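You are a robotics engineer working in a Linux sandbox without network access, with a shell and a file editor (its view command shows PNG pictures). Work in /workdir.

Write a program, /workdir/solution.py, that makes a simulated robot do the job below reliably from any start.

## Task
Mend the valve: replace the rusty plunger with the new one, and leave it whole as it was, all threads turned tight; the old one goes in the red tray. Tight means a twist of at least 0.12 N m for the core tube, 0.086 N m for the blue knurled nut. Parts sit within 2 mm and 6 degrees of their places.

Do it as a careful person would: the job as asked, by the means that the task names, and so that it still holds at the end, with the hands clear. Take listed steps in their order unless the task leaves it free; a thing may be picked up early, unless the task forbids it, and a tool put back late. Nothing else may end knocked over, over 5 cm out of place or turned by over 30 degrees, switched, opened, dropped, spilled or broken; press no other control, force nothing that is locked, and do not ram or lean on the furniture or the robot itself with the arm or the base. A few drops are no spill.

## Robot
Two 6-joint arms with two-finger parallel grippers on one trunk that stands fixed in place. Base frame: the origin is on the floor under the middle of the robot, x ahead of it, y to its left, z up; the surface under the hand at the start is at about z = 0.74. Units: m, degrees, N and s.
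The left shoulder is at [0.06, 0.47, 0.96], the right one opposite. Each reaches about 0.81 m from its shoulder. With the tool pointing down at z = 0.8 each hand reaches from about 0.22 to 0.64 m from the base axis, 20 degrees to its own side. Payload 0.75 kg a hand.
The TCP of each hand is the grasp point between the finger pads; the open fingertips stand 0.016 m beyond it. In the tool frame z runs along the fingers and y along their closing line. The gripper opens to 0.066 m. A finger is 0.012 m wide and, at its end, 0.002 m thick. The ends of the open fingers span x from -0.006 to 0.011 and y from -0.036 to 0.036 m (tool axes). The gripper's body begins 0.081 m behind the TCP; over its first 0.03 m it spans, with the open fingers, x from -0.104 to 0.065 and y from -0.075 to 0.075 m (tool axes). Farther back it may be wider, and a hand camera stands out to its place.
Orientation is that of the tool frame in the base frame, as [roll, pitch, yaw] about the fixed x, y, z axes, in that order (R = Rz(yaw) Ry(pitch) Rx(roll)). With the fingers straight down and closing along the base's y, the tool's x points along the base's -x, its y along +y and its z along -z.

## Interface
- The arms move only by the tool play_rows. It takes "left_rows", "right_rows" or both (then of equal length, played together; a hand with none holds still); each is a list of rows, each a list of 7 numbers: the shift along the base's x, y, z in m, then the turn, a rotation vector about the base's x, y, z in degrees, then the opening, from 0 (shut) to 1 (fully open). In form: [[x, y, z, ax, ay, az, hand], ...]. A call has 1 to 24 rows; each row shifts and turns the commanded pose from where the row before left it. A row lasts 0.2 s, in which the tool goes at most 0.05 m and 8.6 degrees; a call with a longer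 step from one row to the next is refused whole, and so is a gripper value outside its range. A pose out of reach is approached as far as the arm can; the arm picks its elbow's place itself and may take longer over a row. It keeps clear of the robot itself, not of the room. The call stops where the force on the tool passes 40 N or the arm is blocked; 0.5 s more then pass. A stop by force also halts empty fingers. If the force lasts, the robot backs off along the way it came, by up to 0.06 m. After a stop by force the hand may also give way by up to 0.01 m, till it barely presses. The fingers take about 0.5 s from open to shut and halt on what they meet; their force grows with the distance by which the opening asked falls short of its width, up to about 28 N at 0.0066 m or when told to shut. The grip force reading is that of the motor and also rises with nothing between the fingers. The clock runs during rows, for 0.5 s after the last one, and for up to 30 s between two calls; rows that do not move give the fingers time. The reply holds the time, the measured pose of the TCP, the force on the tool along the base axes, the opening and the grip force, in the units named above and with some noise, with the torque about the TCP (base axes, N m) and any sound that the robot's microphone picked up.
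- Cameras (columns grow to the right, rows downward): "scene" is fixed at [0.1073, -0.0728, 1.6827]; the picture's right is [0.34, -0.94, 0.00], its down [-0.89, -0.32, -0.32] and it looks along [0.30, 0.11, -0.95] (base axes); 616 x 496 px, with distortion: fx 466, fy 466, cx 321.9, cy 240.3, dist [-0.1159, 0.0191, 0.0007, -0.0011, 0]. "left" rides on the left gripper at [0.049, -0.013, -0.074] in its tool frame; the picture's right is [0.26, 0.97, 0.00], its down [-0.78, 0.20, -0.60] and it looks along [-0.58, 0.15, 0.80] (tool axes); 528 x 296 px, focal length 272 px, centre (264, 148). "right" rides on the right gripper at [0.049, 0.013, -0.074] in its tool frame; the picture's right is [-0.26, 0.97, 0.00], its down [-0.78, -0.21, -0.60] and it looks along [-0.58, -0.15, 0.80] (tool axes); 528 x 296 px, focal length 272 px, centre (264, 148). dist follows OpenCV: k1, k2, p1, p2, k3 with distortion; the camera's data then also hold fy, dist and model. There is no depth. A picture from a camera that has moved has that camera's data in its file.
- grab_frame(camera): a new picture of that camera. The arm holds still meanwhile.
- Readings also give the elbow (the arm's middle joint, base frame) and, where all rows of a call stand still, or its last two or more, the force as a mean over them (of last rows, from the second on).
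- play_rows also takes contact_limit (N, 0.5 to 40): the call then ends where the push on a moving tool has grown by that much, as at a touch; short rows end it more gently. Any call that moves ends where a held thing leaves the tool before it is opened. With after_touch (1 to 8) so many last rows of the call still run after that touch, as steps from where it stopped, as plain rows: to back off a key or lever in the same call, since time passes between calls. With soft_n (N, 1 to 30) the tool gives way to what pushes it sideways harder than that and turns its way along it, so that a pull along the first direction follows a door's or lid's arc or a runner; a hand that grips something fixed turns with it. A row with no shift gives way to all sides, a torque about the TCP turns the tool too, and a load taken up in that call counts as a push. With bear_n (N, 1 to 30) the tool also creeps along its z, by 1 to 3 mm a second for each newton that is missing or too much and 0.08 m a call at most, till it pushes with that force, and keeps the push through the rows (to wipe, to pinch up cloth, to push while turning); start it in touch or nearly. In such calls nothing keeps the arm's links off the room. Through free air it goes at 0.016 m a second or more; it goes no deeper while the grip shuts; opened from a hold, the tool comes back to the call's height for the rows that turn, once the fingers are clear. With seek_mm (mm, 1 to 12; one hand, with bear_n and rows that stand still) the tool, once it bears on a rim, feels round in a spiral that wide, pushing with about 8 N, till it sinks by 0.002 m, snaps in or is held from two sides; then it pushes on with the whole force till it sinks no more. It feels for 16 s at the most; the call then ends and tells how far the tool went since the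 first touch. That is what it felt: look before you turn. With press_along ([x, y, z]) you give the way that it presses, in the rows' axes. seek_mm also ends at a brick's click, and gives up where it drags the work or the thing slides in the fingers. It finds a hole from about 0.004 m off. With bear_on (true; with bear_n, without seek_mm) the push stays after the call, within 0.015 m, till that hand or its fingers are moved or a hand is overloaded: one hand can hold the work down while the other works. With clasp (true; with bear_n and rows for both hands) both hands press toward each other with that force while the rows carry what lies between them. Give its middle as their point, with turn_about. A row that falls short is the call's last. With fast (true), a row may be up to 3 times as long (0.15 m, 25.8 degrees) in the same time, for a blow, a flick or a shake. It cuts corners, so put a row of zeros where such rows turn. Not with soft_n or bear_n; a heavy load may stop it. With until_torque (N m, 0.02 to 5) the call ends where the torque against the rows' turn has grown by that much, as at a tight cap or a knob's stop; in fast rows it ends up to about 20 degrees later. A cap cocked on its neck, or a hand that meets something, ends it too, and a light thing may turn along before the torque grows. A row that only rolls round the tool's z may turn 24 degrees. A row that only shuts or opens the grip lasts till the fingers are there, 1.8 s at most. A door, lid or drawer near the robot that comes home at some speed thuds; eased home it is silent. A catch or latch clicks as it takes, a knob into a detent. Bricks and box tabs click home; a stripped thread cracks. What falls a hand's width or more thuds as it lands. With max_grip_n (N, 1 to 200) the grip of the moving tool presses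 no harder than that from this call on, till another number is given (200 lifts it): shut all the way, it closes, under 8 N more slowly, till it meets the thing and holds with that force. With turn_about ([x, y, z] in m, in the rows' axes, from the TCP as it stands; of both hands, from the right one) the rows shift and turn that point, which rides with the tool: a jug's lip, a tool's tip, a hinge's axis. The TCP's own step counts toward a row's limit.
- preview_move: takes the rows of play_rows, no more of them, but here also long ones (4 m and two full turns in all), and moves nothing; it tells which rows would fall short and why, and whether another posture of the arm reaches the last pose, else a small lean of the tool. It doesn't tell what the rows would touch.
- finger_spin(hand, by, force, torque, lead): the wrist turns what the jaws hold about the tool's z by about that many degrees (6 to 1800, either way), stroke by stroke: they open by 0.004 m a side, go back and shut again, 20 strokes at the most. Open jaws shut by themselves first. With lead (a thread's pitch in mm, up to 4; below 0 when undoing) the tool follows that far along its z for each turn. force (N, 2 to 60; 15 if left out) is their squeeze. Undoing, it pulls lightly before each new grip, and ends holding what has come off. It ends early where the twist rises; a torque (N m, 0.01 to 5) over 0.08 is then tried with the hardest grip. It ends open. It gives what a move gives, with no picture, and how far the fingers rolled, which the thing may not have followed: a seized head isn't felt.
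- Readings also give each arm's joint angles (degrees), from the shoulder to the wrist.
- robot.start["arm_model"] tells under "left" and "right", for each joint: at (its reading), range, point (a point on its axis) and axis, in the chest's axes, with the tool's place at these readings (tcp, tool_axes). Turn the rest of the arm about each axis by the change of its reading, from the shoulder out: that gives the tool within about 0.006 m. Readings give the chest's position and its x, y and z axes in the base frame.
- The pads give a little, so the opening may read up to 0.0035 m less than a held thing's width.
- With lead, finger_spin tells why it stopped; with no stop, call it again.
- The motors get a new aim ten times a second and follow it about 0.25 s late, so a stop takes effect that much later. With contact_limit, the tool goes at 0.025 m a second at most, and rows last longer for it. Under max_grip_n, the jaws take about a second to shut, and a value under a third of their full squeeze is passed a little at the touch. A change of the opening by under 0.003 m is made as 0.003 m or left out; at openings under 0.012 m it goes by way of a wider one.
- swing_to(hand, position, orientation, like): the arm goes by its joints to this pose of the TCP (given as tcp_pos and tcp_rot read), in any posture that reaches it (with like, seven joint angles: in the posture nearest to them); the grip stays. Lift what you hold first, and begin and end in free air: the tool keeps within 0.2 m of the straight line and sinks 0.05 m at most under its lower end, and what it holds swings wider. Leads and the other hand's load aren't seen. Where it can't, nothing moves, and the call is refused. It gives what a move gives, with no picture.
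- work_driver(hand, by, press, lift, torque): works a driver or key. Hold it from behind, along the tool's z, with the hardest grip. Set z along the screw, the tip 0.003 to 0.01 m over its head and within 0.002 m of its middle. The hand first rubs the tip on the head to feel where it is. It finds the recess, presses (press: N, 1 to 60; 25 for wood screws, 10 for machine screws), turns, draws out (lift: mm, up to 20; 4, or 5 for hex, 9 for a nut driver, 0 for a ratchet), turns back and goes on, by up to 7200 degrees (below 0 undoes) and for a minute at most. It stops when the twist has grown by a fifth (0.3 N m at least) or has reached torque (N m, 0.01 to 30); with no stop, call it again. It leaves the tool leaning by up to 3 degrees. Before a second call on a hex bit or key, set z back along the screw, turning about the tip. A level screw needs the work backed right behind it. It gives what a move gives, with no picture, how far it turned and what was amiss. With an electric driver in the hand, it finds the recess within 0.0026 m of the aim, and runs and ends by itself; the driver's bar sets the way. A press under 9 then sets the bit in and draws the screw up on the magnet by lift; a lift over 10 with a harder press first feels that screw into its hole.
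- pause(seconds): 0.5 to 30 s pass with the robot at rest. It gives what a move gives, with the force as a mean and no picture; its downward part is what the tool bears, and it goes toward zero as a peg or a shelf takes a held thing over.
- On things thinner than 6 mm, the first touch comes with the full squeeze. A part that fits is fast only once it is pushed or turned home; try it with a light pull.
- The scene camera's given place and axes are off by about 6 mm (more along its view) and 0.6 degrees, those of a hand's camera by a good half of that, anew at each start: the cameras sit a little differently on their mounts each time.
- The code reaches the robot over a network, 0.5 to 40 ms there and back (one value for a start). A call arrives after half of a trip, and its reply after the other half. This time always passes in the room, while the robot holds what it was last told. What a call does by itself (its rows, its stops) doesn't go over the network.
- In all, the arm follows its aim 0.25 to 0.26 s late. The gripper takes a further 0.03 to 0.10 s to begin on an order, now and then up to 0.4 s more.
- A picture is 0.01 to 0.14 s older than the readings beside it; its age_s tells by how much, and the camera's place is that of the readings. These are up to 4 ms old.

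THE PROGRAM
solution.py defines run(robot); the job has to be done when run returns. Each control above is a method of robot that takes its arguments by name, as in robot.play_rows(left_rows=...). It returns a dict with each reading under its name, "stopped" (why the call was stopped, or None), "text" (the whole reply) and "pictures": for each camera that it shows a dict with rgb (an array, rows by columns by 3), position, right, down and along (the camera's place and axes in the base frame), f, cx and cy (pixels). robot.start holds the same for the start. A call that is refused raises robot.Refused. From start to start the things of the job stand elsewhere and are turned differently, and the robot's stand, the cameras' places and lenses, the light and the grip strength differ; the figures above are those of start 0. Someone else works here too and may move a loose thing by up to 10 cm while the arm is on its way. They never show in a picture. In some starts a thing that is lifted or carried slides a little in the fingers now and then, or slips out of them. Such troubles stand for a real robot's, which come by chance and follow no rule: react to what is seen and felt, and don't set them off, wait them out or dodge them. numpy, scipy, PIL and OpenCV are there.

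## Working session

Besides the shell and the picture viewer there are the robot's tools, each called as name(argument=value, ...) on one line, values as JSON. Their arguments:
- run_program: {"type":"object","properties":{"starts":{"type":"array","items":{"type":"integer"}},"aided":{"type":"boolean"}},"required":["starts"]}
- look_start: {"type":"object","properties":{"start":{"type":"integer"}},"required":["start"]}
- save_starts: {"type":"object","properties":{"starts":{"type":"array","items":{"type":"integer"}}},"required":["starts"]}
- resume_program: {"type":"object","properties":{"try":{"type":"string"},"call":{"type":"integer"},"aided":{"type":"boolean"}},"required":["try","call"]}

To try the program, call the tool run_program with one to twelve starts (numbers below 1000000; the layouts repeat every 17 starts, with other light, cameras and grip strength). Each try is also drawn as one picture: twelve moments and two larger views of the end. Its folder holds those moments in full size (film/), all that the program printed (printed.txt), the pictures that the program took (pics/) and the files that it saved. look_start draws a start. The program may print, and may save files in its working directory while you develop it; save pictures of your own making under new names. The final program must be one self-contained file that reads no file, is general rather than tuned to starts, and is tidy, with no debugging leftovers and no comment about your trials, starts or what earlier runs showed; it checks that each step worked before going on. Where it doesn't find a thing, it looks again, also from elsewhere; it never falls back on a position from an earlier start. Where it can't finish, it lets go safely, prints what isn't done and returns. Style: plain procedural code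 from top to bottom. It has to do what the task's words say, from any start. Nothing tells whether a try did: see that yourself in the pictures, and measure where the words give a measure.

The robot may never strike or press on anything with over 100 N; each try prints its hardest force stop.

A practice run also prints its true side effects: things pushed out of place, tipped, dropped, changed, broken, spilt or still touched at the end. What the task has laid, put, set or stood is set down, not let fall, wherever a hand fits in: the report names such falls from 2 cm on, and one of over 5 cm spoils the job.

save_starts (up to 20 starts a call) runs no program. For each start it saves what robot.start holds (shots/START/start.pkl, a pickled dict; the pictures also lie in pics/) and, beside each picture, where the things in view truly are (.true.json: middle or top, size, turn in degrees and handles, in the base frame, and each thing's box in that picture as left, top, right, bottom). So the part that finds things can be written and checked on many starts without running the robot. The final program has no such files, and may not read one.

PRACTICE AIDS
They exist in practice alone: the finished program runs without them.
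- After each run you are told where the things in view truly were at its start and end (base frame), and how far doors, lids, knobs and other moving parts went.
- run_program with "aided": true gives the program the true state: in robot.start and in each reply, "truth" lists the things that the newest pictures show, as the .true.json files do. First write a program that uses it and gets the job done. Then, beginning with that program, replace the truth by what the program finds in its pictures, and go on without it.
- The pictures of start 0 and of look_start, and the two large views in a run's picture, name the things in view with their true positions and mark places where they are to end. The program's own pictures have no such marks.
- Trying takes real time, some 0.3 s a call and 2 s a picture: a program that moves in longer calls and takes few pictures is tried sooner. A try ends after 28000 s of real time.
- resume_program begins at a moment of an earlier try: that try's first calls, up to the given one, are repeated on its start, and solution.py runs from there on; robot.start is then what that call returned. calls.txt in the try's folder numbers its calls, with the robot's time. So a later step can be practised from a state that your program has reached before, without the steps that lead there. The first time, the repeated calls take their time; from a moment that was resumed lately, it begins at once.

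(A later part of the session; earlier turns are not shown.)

```bash
cd /workdir; cat src/80_job.py devlog.py build.py lg.sh sb.sh sub.py dv.py
```

```text
# ---------------------------------------------------------------- the job

def clear_away_right_arm(job):
    move(new_arm(job.arm.robot, "right"), pointing([0.3, -0.33, TABLE + 0.32], 0))


def strip(job):
    """Take off the nut, the coil, the core tube and the spring, and set them aside."""
    for part in (job.nut, job.coil, job.tube, job.spring):
        locate(job, part)
        if part.seated:
            if part.thread:
                unscrew(job, part)
            else:
                confirm(job, part)
                fetch(job, part, all_round(free_spots(job)[0]), SLIGHT_LEANS)
            park(job)


def discard(job):
    """Set the rusty plunger down in the tray."""
    part, tray = job.old, job.tray

    def in_tray():
        return best_place(job, part, job.hold, resting(job, part, tray.pose[:3, 3], resting_turn(job)))[1]

    locate(job, tray)
    locate(job, part)
    while part.seated or not within(tray.pose, middle(part, part.pose), [44, 32]):
        frame = whereabouts(job, part)
        take(job, part, best_hold(job, part, resting(job, part, tray.pose[:3, 3], frame[:3, :3]), plain_leans(frame))[1])
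        sighted(job, tray, hover(job, in_tray()), 15)
        put_down(job, in_tray())


def refit(job, part):
    """Put a part into the valve, tighten it if it has a thread, and see that it sits right."""
    if part.fitted:
        return
    locate(job, part)
    if not part.seated:
        entries = [shifted(seat, Z * part.entry) for seat in seats_for(job, part)]
        fetch(job, part, entries, [0] if part.thread else SLIGHT_LEANS, WOUND if part.thread else 0)
        insert(job)
        if part.thread:
            start_thread(job, part)
        else:
            release(job)
    if part.thread:
        tighten(job, part)
    confirm(job, part)
    part.fitted = True


def true_up_coil(job):
    """See that the coil faces the way it did at first, and turn it back where it doesn't."""
    coil, nut = job.coil, job.nut
    for _ in range(4):
        confirm(job, coil)
        if abs(coil.spin) < (4.5 if nut.seated else 2.0) * DEG:
            return
        if nut.seated:
            nut.fitted = False
            slacken(job, nut)
        square_coil(job)
        if nut.seated:
            refit(job, nut)
    raise Setback("the coil doesn't stay square to the valve")


def rebuild(job):
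    """Put in the new plunger, the spring, the core tube, the coil and the nut."""
    for part in (job.new, job.spring, job.tube, job.coil):
        refit(job, part)
    true_up_coil(job)
    refit(job, job.nut)
    true_up_coil(job)


def free_hand(job):
    """Leave the hand empty and up in the clear, with what it held set down."""
    arm, part = job.arm, job.held
    if part is not None:
        set_jaws(arm, 0)
        if arm.opening > part.width / 2:
            move(arm, aloft(job, arm.tool), speed=8 * MM)
            return park(job)
        lose(part, arm.tool @ job.hold)
        job.held = None
    if arm.grip == 0:
        let_go(arm, jaws_for(arm.opening))
    if job.valve is not None:
        move(arm, aloft(job, arm.tool), speed=0.015)


def persevere(job, step, tries):
    """Do a step, taking it up again after each setback. Gives whether it was done."""
    for again in range(tries):
        try:
            if again:
                free_hand(job)
            step(job)
            return True
        except (Setback, job.arm.robot.Refused) as setback:
            print("Setback:", setback)
    return False


def withdraw(job):
    free_hand(job)
    move(job.arm, in_reach(job.arm, above(job, job.arm.tool, TABLE + 0.24)))


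def run(robot):
    job = new_job(robot)
    steps = [("move the right arm aside", clear_away_right_arm, 1),
             ("find the valve, the tray and the new plunger", survey, 2),
             ("take the valve apart", strip, 10),
             ("put the rusty plunger in the tray", discard, 8),
             ("rebuild the valve with the new plunger", rebuild, 16)]
    while steps and persevere(job, *steps[0][1:]):
        steps.pop(0)
    persevere(job, withdraw, 3)
    print("Not done: " + "; ".join(words for words, _, _ in steps) if steps else "The valve is mended.")
import pickle as _pk, os as _os, functools as _ft
np.set_printoptions(suppress=True,precision=1,linewidth=200)
_LOG=open('dev.txt','w'); _VIEWS=[]; _TRUTH={}; _DEPTH=[0]; _CALLS=[0]; _JOB=[None]; _STACK=[]
def dbg(*a): print('  '*_DEPTH[0]+' '.join(str(x) for x in a),file=_LOG,flush=True)
U6=np.array([1e3]*3+[57.3]*3)
def _job_state():
    job=_JOB[0]; d=dict(vars(job)); d['arm']={a:b for a,b in vars(job.arm).items() if a not in('robot','reply')}
    d['things']=[{a:b for a,b in vars(t).items() if a not in('colour','solids','corners')} for t in job.things]
    d['held']=job.held and job.held.name
    for k in 'nut coil tube spring old new tray holder cells bare into_clutter'.split(): d.pop(k,None)
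    return d
def restore(job,d,maps=None):
    for k,v in d.items():
        if k=='arm': vars(job.arm).update(v)
        elif k=='things':
            for t,s in zip(job.things,v): vars(t).update(s)
        elif k=='held': job.held=next((t for t in job.things if t.name==v),None)
        else: setattr(job,k,v)
    if maps: vars(job).update(maps)
_look=look
def look(arm):
    v=_look(arm); _CALLS[0]+=1; d=dict(vars(v)); d['image']=cv2.imencode('.png',d['image'].astype(np.uint8))[1]; d['t']=arm.reply['t']; d['job']=_job_state(); d['stack']=list(_STACK); d['truth']=dict(_TRUTH)
    _os.makedirs('views',exist_ok=True); _pk.dump(d,open(f'views/{len(_VIEWS):03d}.pkl','wb')); dbg('look',len(_VIEWS),'call',_CALLS[0]); _VIEWS.append(1)
    return v
_drive=drive
def drive(arm,aims,still=1,**o):
    try: return _drive(arm,aims,still,**o)
    finally:
        r=arm.reply; h=arm.hand
        dbg('. ',r['t'],arm.tool[:3,3]*1e3,'tilt',arm.tool[:2,2]*57.3,'q6 %.0f'%(arm.joints[5]/DEG),'F',r[h+'_contact_force'],'Tz',r[h+'_torque'][2],'op',r[h+'_opening'],r[h+'_grip_force'],r['stopped'] or '',extra(r))
_note=note
def note(arm,reply):
    if reply is not getattr(arm,'reply',None) and reply is not arm.robot.start: _CALLS[0]+=1
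    _TRUTH.update({t['name']:t for t in reply.get('truth',[])}); return _note(arm,reply)
def extra(r):
    return ' / '.join(l for l in r['text'].split('\n') if not l.startswith(('t:','left_','right_','chest','left joints','right joints','stopped','truth')))[:200]
def _show(x):
    if isinstance(x,np.ndarray) and x.shape==(4,4): return '<%s z%s y%.0f>'%(x[:3,3]*1e3,(x[:3,2]*100).round().astype(int),heading(x[:3,0])/DEG)
    if isinstance(x,(float,np.floating)): return '%.4g'%x
    if isinstance(x,(bool,np.bool_,int,str)) or x is None: return str(x)
    if isinstance(x,tuple): return '('+', '.join(map(_show,x))+')'
    if hasattr(x,'name'): return x.name
    if hasattr(x,'score'): return 'fit %.2f m%.2f n%d %s'%(x.score,getattr(x,'merit',0),x.count,_show(x.pose))
    if isinstance(x,list) and x and hasattr(x[0],'score'): return ' | '.join(map(_show,x[:3]))
    return ''
def _trace(name,quiet=False):
    f=globals()[name]
    def g(*a,**k):
        head=name+' '+' '.join(s for s in map(_show,a) if s)
        if not quiet: dbg('>',head,'call',_CALLS[0])
        _DEPTH[0]+=1; _STACK.append(name)
        try: r=f(*a,**k)
        except Setback as e: _DEPTH[0]-=1; _STACK.pop(); dbg('!',name,e); raise
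        _DEPTH[0]-=1; _STACK.pop()
        if quiet: dbg('=',head,'->',_show(r))
        elif r is not None: dbg('<',name,_show(r))
        return r
    globals()[name]=g
for _n in 'survey strip discard rebuild free_hand study_valve hunt recognise examine in_valve take park put_down insert shift fetch grasp square_coil slacken refit true_up_coil unscrew tighten start_thread grip_thread stroke_in lower'.split(): _trace(_n)
for _n in 'spot_valve leads convincing best_hold comes_off shut_on is_clear settle'.split(): _trace(_n,True)
_fit=fit
def fit(*a,**k):
    r=_fit(*a,**k); _fit.last=r; return r
_check_hold=check_hold
def check_hold(job,view):
    h=job.hold; r=_check_hold(job,view); dbg('= hold',job.held.name,r,_show(job.hold),'chg',step_between(h,job.hold)*U6); return r
_valve_in=valve_in
def valve_in(job,view):
    r=_valve_in(job,view); dbg('= valve %.2f n%d'%(_fit.last.score,_fit.last.count),step_between(job.valve,_fit.last.pose)*U6); return r
_new_job=new_job
def new_job(robot):
    _JOB[0]=_new_job(robot); return _JOB[0]
_map=map_table
def map_table(job,views):
    _map(job,views); _pk.dump(dict(cells=job.cells,bare=job.bare,into_clutter=job.into_clutter),open('maps.pkl','wb'))
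_match=match
def match(*a,**k):
    r=_match(*a,**k)
    if _STACK and _STACK[-1] in('in_valve','grip_thread','study_valve'): dbg('= match',_show(r))
    return r
_SET=[]; _print=print; _MAXSET=6
def print(*a,**k):
    _print(*a,**k)
    if not k and a[0].startswith('Setback'):
        _SET.append(1); dbg('#####',*a,'call',_CALLS[0])
        if len(_SET)>=_MAXSET: raise KeyError('enough')
_run=run
def run(robot):
    try: _run(robot)
    except KeyError as e:
        if 'enough' not in str(e): raise
    _pk.dump(_TRUTH,open('truth.pkl','wb'))
import glob,sys
s=''.join(open(f).read() for f in sorted(glob.glob('/workdir/src/[0-8]*.py')))
for f in sys.argv[1:]: s+='\n\n'+open(f).read()
open('/workdir/solution.py','w').write(s.rstrip()+'\n')
#!/bin/bash
# lg.sh run [from-pattern] [lines]
f=/workdir/runs/$1/dev.txt
sed -n "/${2:-survey}/,\$p" $f | grep -v '^ *\. ' | grep -v -e 'look ' -e settle -e '> lower' -e '= valve' -e '< grip_thread' -e 'shut_on.*True'| head -${3:-60} | cut -c1-150
#!/bin/bash
# sb.sh run [context]: what led to each setback
./lg.sh $1 '> survey' 5000 | grep -v -e '^ *!' -e '> take' -e '> fetch' -e '> refit' -e '> free_hand' -e '> rebuild' | grep -B${2:-7} "#####" | sed 's/^ *//; s/; the commanded pose is now the measured one//'
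def sub(f,a,b):
    import glob
    f=glob.glob(f'/workdir/src/{f}*')[0] if not f.endswith('.py') else f
    s=open(f).read(); assert s.count(a)==1,(f,a,s.count(a)); open(f,'w').write(s.replace(a,b))
def cut(f,a,b,new):
    import glob
    f=glob.glob(f'/workdir/src/{f}*')[0]; s=open(f).read(); i=s.index(a); j=s.index(b,i) if b else len(s); open(f,'w').write(s[:i]+new+s[j:])
import glob, pickle, sys, numpy as np, cv2
from PIL import Image
exec(compile(''.join(open(f).read() for f in sorted(glob.glob('/workdir/src/[0-8]*.py'))),'lib','exec'))
np.set_printoptions(suppress=True,precision=2,linewidth=200)
def draw(view,items,scale=3,crop=None,color=(255,255,0),auto=None):
    v=cv2.resize(np.clip(view.image,0,255).astype(np.uint8),None,fx=scale,fy=scale,interpolation=cv2.INTER_CUBIC); allp=[]
    for solids,frame in items:
        _,px,_=visible_edges(view,solids,frame,3); allp.append(px)
        for p in px: cv2.circle(v,(int((p[0]+.5)*scale),int((p[1]+.5)*scale)),1 if scale>2.5 else 0,color,-1)
    if auto:
        c=np.concatenate(allp); c=(c.min(0)+c.max(0))/2 if len(c) else np.array([264,148]); 
        v=np.pad(v,((auto[1],auto[1]),(auto[0],auto[0]),(0,0))); x=int(c[0]*scale+auto[0]/2); y=int(c[1]*scale+auto[1]/2); v=v[y:y+auto[1],x:x+auto[0]]
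    if crop: v=v[int(crop[1]*scale):int(crop[3]*scale),int(crop[0]*scale):int(crop[2]*scale)]
    return np.ascontiguousarray(v[::-1,::-1])
def tile(T,cols=3,out='/workdir/v/a.png'):
    T=list(T)
    while len(T)%cols: T.append(np.zeros_like(T[0]))
    Image.fromarray(np.vstack([np.hstack(T[i:i+cols]) for i in range(0,len(T),cols)])).save(out)
def tune(make,params,cases,steps=(1,0.5,0.25,0.12),refit=None,keys=None):
    """coordinate search on shape params; cases: list of [view,frame]"""
    def score(p):
        S=make(**p); t=0;n=0
        for view,frame in cases:
            _,px,nn=visible_edges(view,S,frame)
            if len(px)<2: continue
            o,s=edge_peaks(view,px,nn,3); t+=((s*np.exp(-0.5*(o/1.0)**2)).max(1)-0.35).sum(); n+=len(px)
        return t
    p=dict(params); best=score(p)
    for st in steps:
        for k in (keys or p):
            for sg in (1,-1):
                while True:
                    q=dict(p); q[k]+=sg*st; s=score(q)
                    if s>best: best,p=s,q
                    else: break
        if refit: refit(make(**p)); best=score(p)
    return {k:round(v,2) for k,v in p.items()}
def lv(run,k):
    d=pickle.load(open(f'/workdir/runs/{run}/views/{k:03d}.pkl','rb')); d['image']=d['image'].astype(np.float32); return SimpleNamespace(**d)
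U6=np.array([1e3]*3+[57.3]*3)
def runs(pat): return sorted(glob.glob(f'/workdir/runs/{pat}'))
def load(run):
    d,k=pickle.load(open(f'{run}/a.pkl','rb')); arm=SimpleNamespace(**d); V=[]
    for f in sorted(glob.glob(f'{run}/views/*.pkl')):
        x=pickle.load(open(f,'rb')); x['image']=x['image'].astype(np.float32); x['maps']=None; V.append(SimpleNamespace(**x))
    return arm,V,k
def replace(arm,v):
    v.tool=true_tool(arm,v.joints,v.read,arm.errors); v.camera=v.tool@arm.mount; v.blockers=moved(fingers(v.opening),v.tool); return v
exec(compile(''.join(open('/workdir/devlog.py').read().split('def restore')[1].split('_look=look')[0].join(['def restore',''])),'dl','exec'))
def getview(run,k):
    run=run if run.startswith('/') else runs(run+'*')[0]
    d=pickle.load(open(f'{run}/views/{k:03d}.pkl','rb')); d['image']=cv2.imdecode(d['image'],1).astype(np.float32); d['maps']=d['colours']=None
    global new_arm; keep=new_arm; new_arm=lambda r,h:SimpleNamespace(); job=new_job(None); new_arm=keep
    import os
    restore(job,d.pop('job'),pickle.load(open(f'{run}/maps.pkl','rb')) if os.path.exists(f'{run}/maps.pkl') else None)
    return job,placed(job.arm,SimpleNamespace(**d))
def allviews(run):
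    run=run if run.startswith('/') else runs(run+'*')[0]
    for k in range(len(glob.glob(f'{run}/views/*.pkl'))): yield (k,*getview(run,k))
def localview(job,v): return SimpleNamespace(**{**vars(v),'camera':job.arm.mount,'blockers':moved(fingers(v.opening),pose())})
```

```bash
cd /workdir; ./sb.sh 037_start9 9 | cut -c1-170; cat runs/037_start9/printed.txt | tail -20
```

```text
= is_clear  -> True
> put_down <[312.5 104.4 738.1] z[  0   0 100] y-60> call 233
< lower 0.009194
= convincing fit 0.59 m0.46 n200 <[313.5 103.1 738.7] z[ -1   1 100] y-61> -> True
> unscrew core tube call 251
> grip_thread core tube -2.793 call 251
< lower 0.0003648
= match fit 0.79 m0.00 n320 <[412.6  -5.7 794.6] z[  1  -1 100] y149>
> grip_thread core tube -2.793 call 288
##### Setback: stopped in row 17 (left hand): the force on the tool passed its limit at 40 N (the readings are from after the stop); the commanded pos
--
= match fit 0.78 m0.00 n115 <[412.4  -4.6 812.7] z[  0   0 100] y-85>
< in_valve True
> slacken nut call 1269
> grip_thread nut -2.793 call 1269
< lower 0.0004377
> square_coil  call 1300
= best_hold coil -> (2.708, <[ 3.6  0.  25. ] z[   0    0 -100] y0>)
> grasp coil <[ 3.6  0.  25. ] z[   0    0 -100] y0> call 1300
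< lower 0.02821
##### Setback: the fingers met something on their way down to the coil call 1308
--
> tighten nut call 1520
> grip_thread nut 2.793 call 1520
< lower -8.903e-05
> stroke_in nut False call 1536
> grip_thread nut 2.793 call 1585
> stroke_in nut False call 1603
< stroke_in 3.3
> grip_thread nut 2.793 call 1635
= shut_on nut 0.028 -> False
##### Setback: the fingers didn't get a proper grip on the nut call 1653
--
> grasp coil <[ 3.6  0.  25. ] z[   0    0 -100] y0> call 2118
< lower -0.0009039
< grasp <[ 4.8  0.1 20.3] z[   0    0 -100] y0>
> tighten nut call 2143
> grip_thread nut 2.793 call 2143
< lower -0.0008077
> stroke_in nut False call 2159
> grip_thread nut 2.793 call 2207
= shut_on nut 0.028 -> False
##### Setback: the fingers didn't get a proper grip on the nut call 2220
--
> grip_thread nut 2.793 call 2909
> stroke_in nut False call 2920
< stroke_in 2.129
> grip_thread nut 2.793 call 2941
> stroke_in nut True call 2948
< stroke_in 0.08414
> in_valve nut call 2953
= match fit 0.81 m0.00 n73 <[412.2  -5.5 851.2] z[  0   0 100] y-59>
< in_valve True
##### Setback: the coil doesn't stay square to the valve call 2961
--
= match fit 0.70 m0.00 n141 <[413.1  -5.4 812.2] z[  0   0 100] y8>
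< in_valve True
> slacken nut call 3189
> grip_thread nut -2.793 call 3189
< lower 0.005417
> square_coil  call 3215
= best_hold coil -> (3.052, <[ 3.6  0.  25. ] z[   0    0 -100] y0>)
> grasp coil <[ 3.6  0.  25. ] z[   0    0 -100] y0> call 3215
< lower 0.0153
##### Setback: the fingers met something on their way down to the coil call 3228
Setback: stopped in row 17 (left hand): the force on the tool passed its limit at 40 N (the readings are from after the stop); the commanded pose is now the measured one
Setback: the fingers met something on their way down to the coil
Setback: the fingers didn't get a proper grip on the nut
Setback: the fingers didn't get a proper grip on the nut
Setback: the coil doesn't stay square to the valve
Setback: the fingers met something on their way down to the coil
```

```bash
cd /workdir; grep -n "call 251\|call 288\|#####" runs/037_start9/dev.txt | head; sed -n '/> unscrew core tube call 251/,/##### Setback: stopped/p' runs/037_start9/dev.txt | cut -c1-200
```

```text
334:      look 29 call 251
336:  > unscrew core tube call 251
337:    > grip_thread core tube -2.793 call 251
381:    > grip_thread core tube -2.793 call 288
386:##### Setback: stopped in row 17 (left hand): the force on the tool passed its limit at 40 N (the readings are from after the stop); the commanded pose is now the measured one call 289
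1696:##### Setback: the fingers met something on their way down to the coil call 1308
2149:##### Setback: the fingers didn't get a proper grip on the nut call 1653
2862:##### Setback: the fingers didn't get a proper grip on the nut call 2220
3801:##### Setback: the coil doesn't stay square to the valve call 2961
4152:##### Setback: the fingers met something on their way down to the coil call 3228
  > unscrew core tube call 251
    > grip_thread core tube -2.793 call 251
      .  397.9 [313.8 100.7 896.7] tilt [ 2.8 -3.9] q6 -4 F [0.0, 0.1, -3.1] Tz -0.03 op 0.0559 0.0  
      .  404.6 [410.3  -4.3 892.4] tilt [ 1.9 -2.4] q6 -159 F [-3.7, 4.2, -2.4] Tz 0.09 op 0.0559 0.0  
      .  405.6 [412.9  -6.2 890.8] tilt [ 2.2 -3.3] q6 -159 F [7.1, -9.5, 0.3] Tz 0.1 op 0.0559 0.1  
      .  406.6 [412.7  -5.8 890.3] tilt [ 2.2 -3.3] q6 -159 F [6.8, -10.9, -0.1] Tz 0.07 op 0.0559 0.1  
      > lower <[412.5  -5.6 819.1] z[   0    0 -100] y-33> call 256
        .  407.7 [412.   -3.8 882. ] tilt [ 2.1 -2.8] q6 -158 F [4.2, -5.6, -1.1] Tz 0.05 op 0.0559 0.1  
        .  408.9 [411.5  -4.4 875.2] tilt [ 2. -3.] q6 -159 F [1.2, -1.6, -1.9] Tz 0.05 op 0.0559 0.1  
        .  410.0 [413.4  -6.5 874.7] tilt [ 2.5 -3.7] q6 -159 F [2.2, -3.6, 0.8] Tz 0.05 op 0.0559 0.0  
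        .  411.2 [412.9  -5.4 867.7] tilt [ 2.1 -3. ] q6 -159 F [2.5, -3.5, 1.4] Tz 0.06 op 0.0559 0.0  
        .  412.3 [412.7  -5.8 864.1] tilt [ 1.8 -2.9] q6 -159 F [-1.4, 1.8, 0.4] Tz 0.07 op 0.0559 0.0  
        .  413.5 [412.1  -3.9 856.5] tilt [ 1.4 -2. ] q6 -159 F [-4.9, 6.4, -0.7] Tz 0.04 op 0.0559 0.1  
        .  414.6 [411.8  -4.9 850.7] tilt [ 1.2 -2.3] q6 -159 F [0.0, -1.1, 2.5] Tz 0.08 op 0.0559 0.0  
        .  415.8 [412.6  -4.8 840.9] tilt [ 1.3 -2. ] q6 -159 F [3.8, -3.9, 1.7] Tz 0.09 op 0.0559 0.1  
        .  417.0 [411.2  -3.9 835.6] tilt [ 0.8 -1.6] q6 -159 F [-6.8, 8.5, 0.0] Tz 0.07 op 0.0559 0.1  
        .  418.1 [413.3  -6.  829.9] tilt [ 1.1 -1.7] q6 -159 F [1.1, -1.1, 1.5] Tz 0.07 op 0.0559 0.0  
        .  419.3 [412.7  -5.7 824.1] tilt [ 0.6 -1.2] q6 -159 F [-0.1, -1.9, 1.1] Tz 0.08 op 0.0559 0.0  
        .  420.4 [412.4  -6.1 822.5] tilt [ 0.5 -1.4] q6 -159 F [-0.3, -0.8, 2.3] Tz 0.04 op 0.0559 0.1  
        .  421.6 [411.7  -5.3 819.8] tilt [ 0.4 -0.8] q6 -159 F [-2.6, 3.4, -0.2] Tz 0.03 op 0.0559 0.0  
        .  422.7 [413.1  -6.4 819.5] tilt [ 0.8 -0.9] q6 -159 F [2.1, -2.0, 1.5] Tz 0.04 op 0.0559 0.0  
      < lower 0.0003648
      .  423.7 [412.6  -6.1 819.3] tilt [ 0.6 -0.8] q6 -160 F [-2.4, 3.6, -0.3] Tz 0.07 op 0.0559 0.0  
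      look 30 call 272
      = valve 0.66 n452 [-0.  -0.   0.5  0.1  0.  -0. ]
      = match fit 0.79 m0.00 n320 <[412.6  -5.7 794.6] z[  1  -1 100] y149>
        .  426.1 [412.5  -4.5 821.9] tilt [0.2 0.3] q6 -127 F [-6.4, 9.0, 1.1] Tz -0.06 op 0.0559 0.0  
        .  427.2 [411.9  -3.7 813.8] tilt [0.  0.5] q6 -126 F [-1.8, 2.9, 0.3] Tz 0.06 op 0.0559 0.0  
        .  428.2 [410.6  -3.1 814.9] tilt [-0.2  1. ] q6 -126 F [0.3, -0.7, -2.0] Tz 0.04 op 0.0559 0.0  
        .  429.1 [411.9  -7.3 821. ] tilt [ 0.2 -0.2] q6 -126 F [0.5, -2.6, -1.6] Tz 0.09 op 0.0559 0.0  
        .  430.3 [412.1  -7.4 819.1] tilt [ 0.3 -0.3] q6 -126 F [3.7, -5.5, -1.6] Tz 0.07 op 0.0559 0.0  
        .  431.4 [411.7  -5.4 818.4] tilt [0.2 0.2] q6 -126 F [1.6, -2.6, -1.5] Tz 0.04 op 0.0559 0.0  
        .  432.6 [411.6  -5.  820.2] tilt [0.2 0.3] q6 -126 F [-0.4, 0.1, -0.8] Tz 0.07 op 0.0559 0.1  
        .  433.7 [413.5  -6.2 821.5] tilt [ 0.6 -0. ] q6 -126 F [-0.2, 1.1, -1.1] Tz 0.01 op 0.0559 0.1  
        .  434.9 [413.   -5.5 817.8] tilt [0.6 0.1] q6 -126 F [4.1, -5.4, -0.9] Tz 0.07 op 0.0559 0.1  
        .  436.2 [413.1  -6.6 823.2] tilt [ 0.5 -0.1] q6 -127 F [-0.6, 1.2, -0.7] Tz 0.05 op 0.0559 0.1  
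        .  437.2 [412.5  -5.7 818.8] tilt [ 0.4 -0. ] q6 -127 F [-5.4, 6.7, -0.6] Tz 0.03 op 0.0559 0.1  
      = settle <[412.5  -5.7 819.6] z[   0    0 -100] y-1> -> True
        .  438.3 [412.7  -5.5 818.8] tilt [0.5 0.1] q6 -127 F [0.5, -0.6, 1.7] Tz 0.17 op 0.0354 32.8  
        .  439.3 [412.7  -5.5 818.8] tilt [0.5 0.1] q6 -127 F [0.7, -0.8, 1.8] Tz 0.1 op 0.0354 32.6  
      = shut_on core tube 0.036 -> True
    < grip_thread <[412.5  -5.7 794.6] z[  0   0 100] y149>
    .  443.0 [412.3  -6.1 819.9] tilt [-0.5  0.1] q6 159 F [4.3, -7.5, 4.9] Tz -0.04 op 0.0354 33.2  
    .  444.2 [412.3  -6.1 820.1] tilt [-0.9  0.4] q6 158 F [3.5, -3.0, -0.5] Tz -0.08 op 0.0354 33.0  
    .  445.4 [411.3  -8.2 820.2] tilt [-1.2 -0.2] q6 159 F [4.3, -5.9, -0.4] Tz -0.03 op 0.0543 0.0  
    > grip_thread core tube -2.793 call 288
      .  449.3 [442.3   1.7 816.7] tilt [ 1.9 -1.7] q6 -148 F [0.7, -0.7, -0.2] Tz -0.06 op 0.0543 0.1 stopped in row 17 (left hand): the force on the tool passed its limit at 40 N (the readings are f
    ! grip_thread stopped in row 17 (left hand): the force on the tool passed its limit at 40 N (the readings are from after the stop); the commanded pose is now the measured one
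  ! unscrew stopped in row 17 (left hand): the force on the tool passed its limit at 40 N (the readings are from after the stop); the commanded pose is now the measured one
! strip stopped in row 17 (left hand): the force on the tool passed its limit at 40 N (the readings are from after the stop); the commanded pose is now the measured one
##### Setback: stopped in row 17 (left hand): the force on the tool passed its limit at 40 N (the readings are from after the stop); the commanded pose is now the measured one call 289
```

```bash
cd /workdir; ./lg.sh 037_start9 '> refit coil' 150 | cut -c1-140
```

```text
  > refit coil call 807
    > fetch coil 0 call 807
      = best_hold coil 0 -> (1.1, <[ 4.9  0.  25.2] z[-10   0 -99] y180>)
      > take coil <[ 4.9  0.  25.2] z[-10   0 -99] y180> call 807
        > grasp coil <[ 4.9  0.  25.2] z[-10   0 -99] y180> call 807
          = convincing fit 0.73 m0.66 n112 <[313.4 103.  738.7] z[ -1   1 100] y-60> -> True
          = convincing fit 0.61 m0.50 n199 <[313.4 103.2 739. ] z[ -1   1 100] y-61> -> True
          < lower -0.0004914
        < grasp <[ 3.8 -0.1 24.6] z[-10   0 -99] y180>
    > insert  call 827
      = hold coil True <[ 4.5 -0.1 23.5] z[-11   0 -99] y-180> chg [ 0.6 -0.1 -1.1  0.1  0.1  0. ]
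      = hold coil True <[ 4.3 -0.2 23.7] z[-11   0 -99] y-180> chg [-0.1 -0.1  0.1  0.1 -0.1  0. ]
      < lower 0.001719
    > in_valve coil call 873
      = match fit 0.74 m0.00 n212 <[412.1  -4.9 814.1] z[ -1   0 100] y-90>
    < in_valve True
  > true_up_coil  call 880
    > in_valve coil call 880
      = match fit 0.74 m0.00 n210 <[412.3  -4.8 813.8] z[ -1   0 100] y-90>
    < in_valve True
  > refit nut call 883
    > fetch nut 2.793 call 883
      = best_hold nut 2.793 -> (3.799, <[-0.  0. 19.] z[   0    0 -100] y-120>)
      > take nut <[-0.  0. 19.] z[   0    0 -100] y-120> call 883
        > grasp nut <[-0.  0. 19.] z[   0    0 -100] y-120> call 883
          = convincing fit 0.77 m0.73 n50 <[412.6 128.  738.2] z[  0   0 100] y-72> -> True
          = convincing fit 0.70 m0.69 n100 <[412.8 128.  738.4] z[  0   0 100] y-73> -> True
          < lower -0.0009271
        < grasp <[ 0.5 -0.4 18.1] z[  -1    0 -100] y-120>
    > insert  call 901
      = hold nut True <[-0.3 -0.  17.1] z[  -2    0 -100] y-120> chg [-0.8 -0.  -1.  -0.   0.8  0. ]
      = hold nut True <[-0.5  0.  17.6] z[  -2    0 -100] y-120> chg [-0.2  0.1  0.5  0.   0.1  0. ]
      < lower 0.009791
    > start_thread nut call 919
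      = comes_off  -> False
    > tighten nut call 924
      > grip_thread nut 2.793 call 924
        < lower 0.01568
      > stroke_in nut False call 940
      > grip_thread nut 2.793 call 948
      > stroke_in nut False call 966
      > grip_thread nut 2.793 call 974
      > stroke_in nut False call 992
      > grip_thread nut 2.793 call 1000
      > stroke_in nut False call 1006
      > grip_thread nut 2.793 call 1014
      > stroke_in nut False call 1032
      > grip_thread nut 2.793 call 1040
        < lower -0.001275
      > stroke_in nut False call 1071
      < stroke_in 1.99
      > grip_thread nut 2.793 call 1089
      > stroke_in nut True call 1106
      < stroke_in 4.454
      > grip_thread nut 2.793 call 1236
        < lower 0.00869
      > stroke_in nut True call 1254
      < stroke_in 0.04704
    > in_valve nut call 1258
      = match fit 0.79 m0.00 n76 <[412.4  -5.3 851.2] z[  0   0 100] y-61>
    < in_valve True
  > true_up_coil  call 1266
    > in_valve coil call 1266
      = match fit 0.78 m0.00 n115 <[412.4  -4.6 812.7] z[  0   0 100] y-85>
    < in_valve True
    > slacken nut call 1269
      > grip_thread nut -2.793 call 1269
        < lower 0.0004377
    > square_coil  call 1300
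      = best_hold coil -> (2.708, <[ 3.6  0.  25. ] z[   0    0 -100] y0>)
      > grasp coil <[ 3.6  0.  25. ] z[   0    0 -100] y0> call 1300
        < lower 0.02821
      ! grasp the fingers met something on their way down to the coil
    ! square_coil the fingers met something on their way down to the coil
  ! true_up_coil the fingers met something on their way down to the coil
! rebuild the fingers met something on their way down to the coil
##### Setback: the fingers met something on their way down to the coil call 1308
> free_hand  call 1308
> rebuild  call 1309
  > refit new plunger call 1309
  > refit spring call 1309
  > refit core tube call 1309
  > refit coil call 1309
    > in_valve coil call 1309
      = match fit 0.76 m0.00 n166 <[412.1  -4.6 813.4] z[ -1   0 100] y-85>
    < in_valve True
    > in_valve coil call 1314
      = match fit 0.77 m0.00 n167 <[411.9  -4.8 813.2] z[  0   0 100] y-85>
    < in_valve True
  > true_up_coil  call 1317
    > in_valve coil call 1317
      = match fit 0.75 m0.00 n168 <[412.   -4.8 813.4] z[  0   0 100] y-85>
    < in_valve True
    > slacken nut call 1320
      > grip_thread nut -2.793 call 1320
        < lower 0.0002538
    > square_coil  call 1336
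      = best_hold coil -> (2.708, <[ 3.6  0.  25. ] z[   0    0 -100] y0>)
      > grasp coil <[ 3.6  0.  25. ] z[   0    0 -100] y0> call 1336
        < lower 5.583e-05
      < grasp <[ 2.8 -0.7 25.2] z[   1    0 -100] y0>
    > refit nut call 1359
      > tighten nut call 1359
        > grip_thread nut 2.793 call 1359
          < lower 0.009389
        > stroke_in nut False call 1382
        > grip_thread nut 2.793 call 1423
        > stroke_in nut False call 1441
        < stroke_in 0.8165
        > grip_thread nut 2.793 call 1457
        > stroke_in nut True call 1465
        < stroke_in 0.04988
      > in_valve nut call 1469
        = match fit 0.79 m0.00 n76 <[412.3  -5.3 851.2] z[  0   0 100] y-61>
      < in_valve True
    > in_valve coil call 1477
      = match fit 0.72 m0.00 n126 <[411.9  -5.1 812.9] z[ -1   0 100] y10>
    < in_valve True
    > slacken nut call 1480
      > grip_thread nut -2.793 call 1480
        < lower 0.0003751
    > square_coil  call 1497
      = best_hold coil -> (3.076, <[ 3.6  0.  25. ] z[   0    0 -100] y0>)
      > grasp coil <[ 3.6  0.  25. ] z[   0    0 -100] y0> call 1497
        < lower 8.378e-05
      < grasp <[ 2.6 -0.3 25.1] z[   1    0 -100] y0>
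    > refit nut call 1520
      > tighten nut call 1520
        > grip_thread nut 2.793 call 1520
          < lower -8.903e-05
        > stroke_in nut False call 1536
        > grip_thread nut 2.793 call 1585
        > stroke_in nut False call 1603
        < stroke_in 3.3
        > grip_thread nut 2.793 call 1635
          = shut_on nut 0.028 -> False
        ! grip_thread the fingers didn't get a proper grip on the nut
      ! tighten the fingers didn't get a proper grip on the nut
    ! refit the fingers didn't get a proper grip on the nut
  ! true_up_coil the fingers didn't get a proper grip on the nut
! rebuild the fingers didn't get a proper grip on the nut
##### Setback: the fingers didn't get a proper grip on the nut call 1653
> free_hand  call 1653
> rebuild  call 1656
  > refit new plunger call 1656
  > refit spring call 1656
  > refit core tube call 1656
  > refit coil call 1656
  > true_up_coil  call 1656
    > in_valve coil call 1656
```

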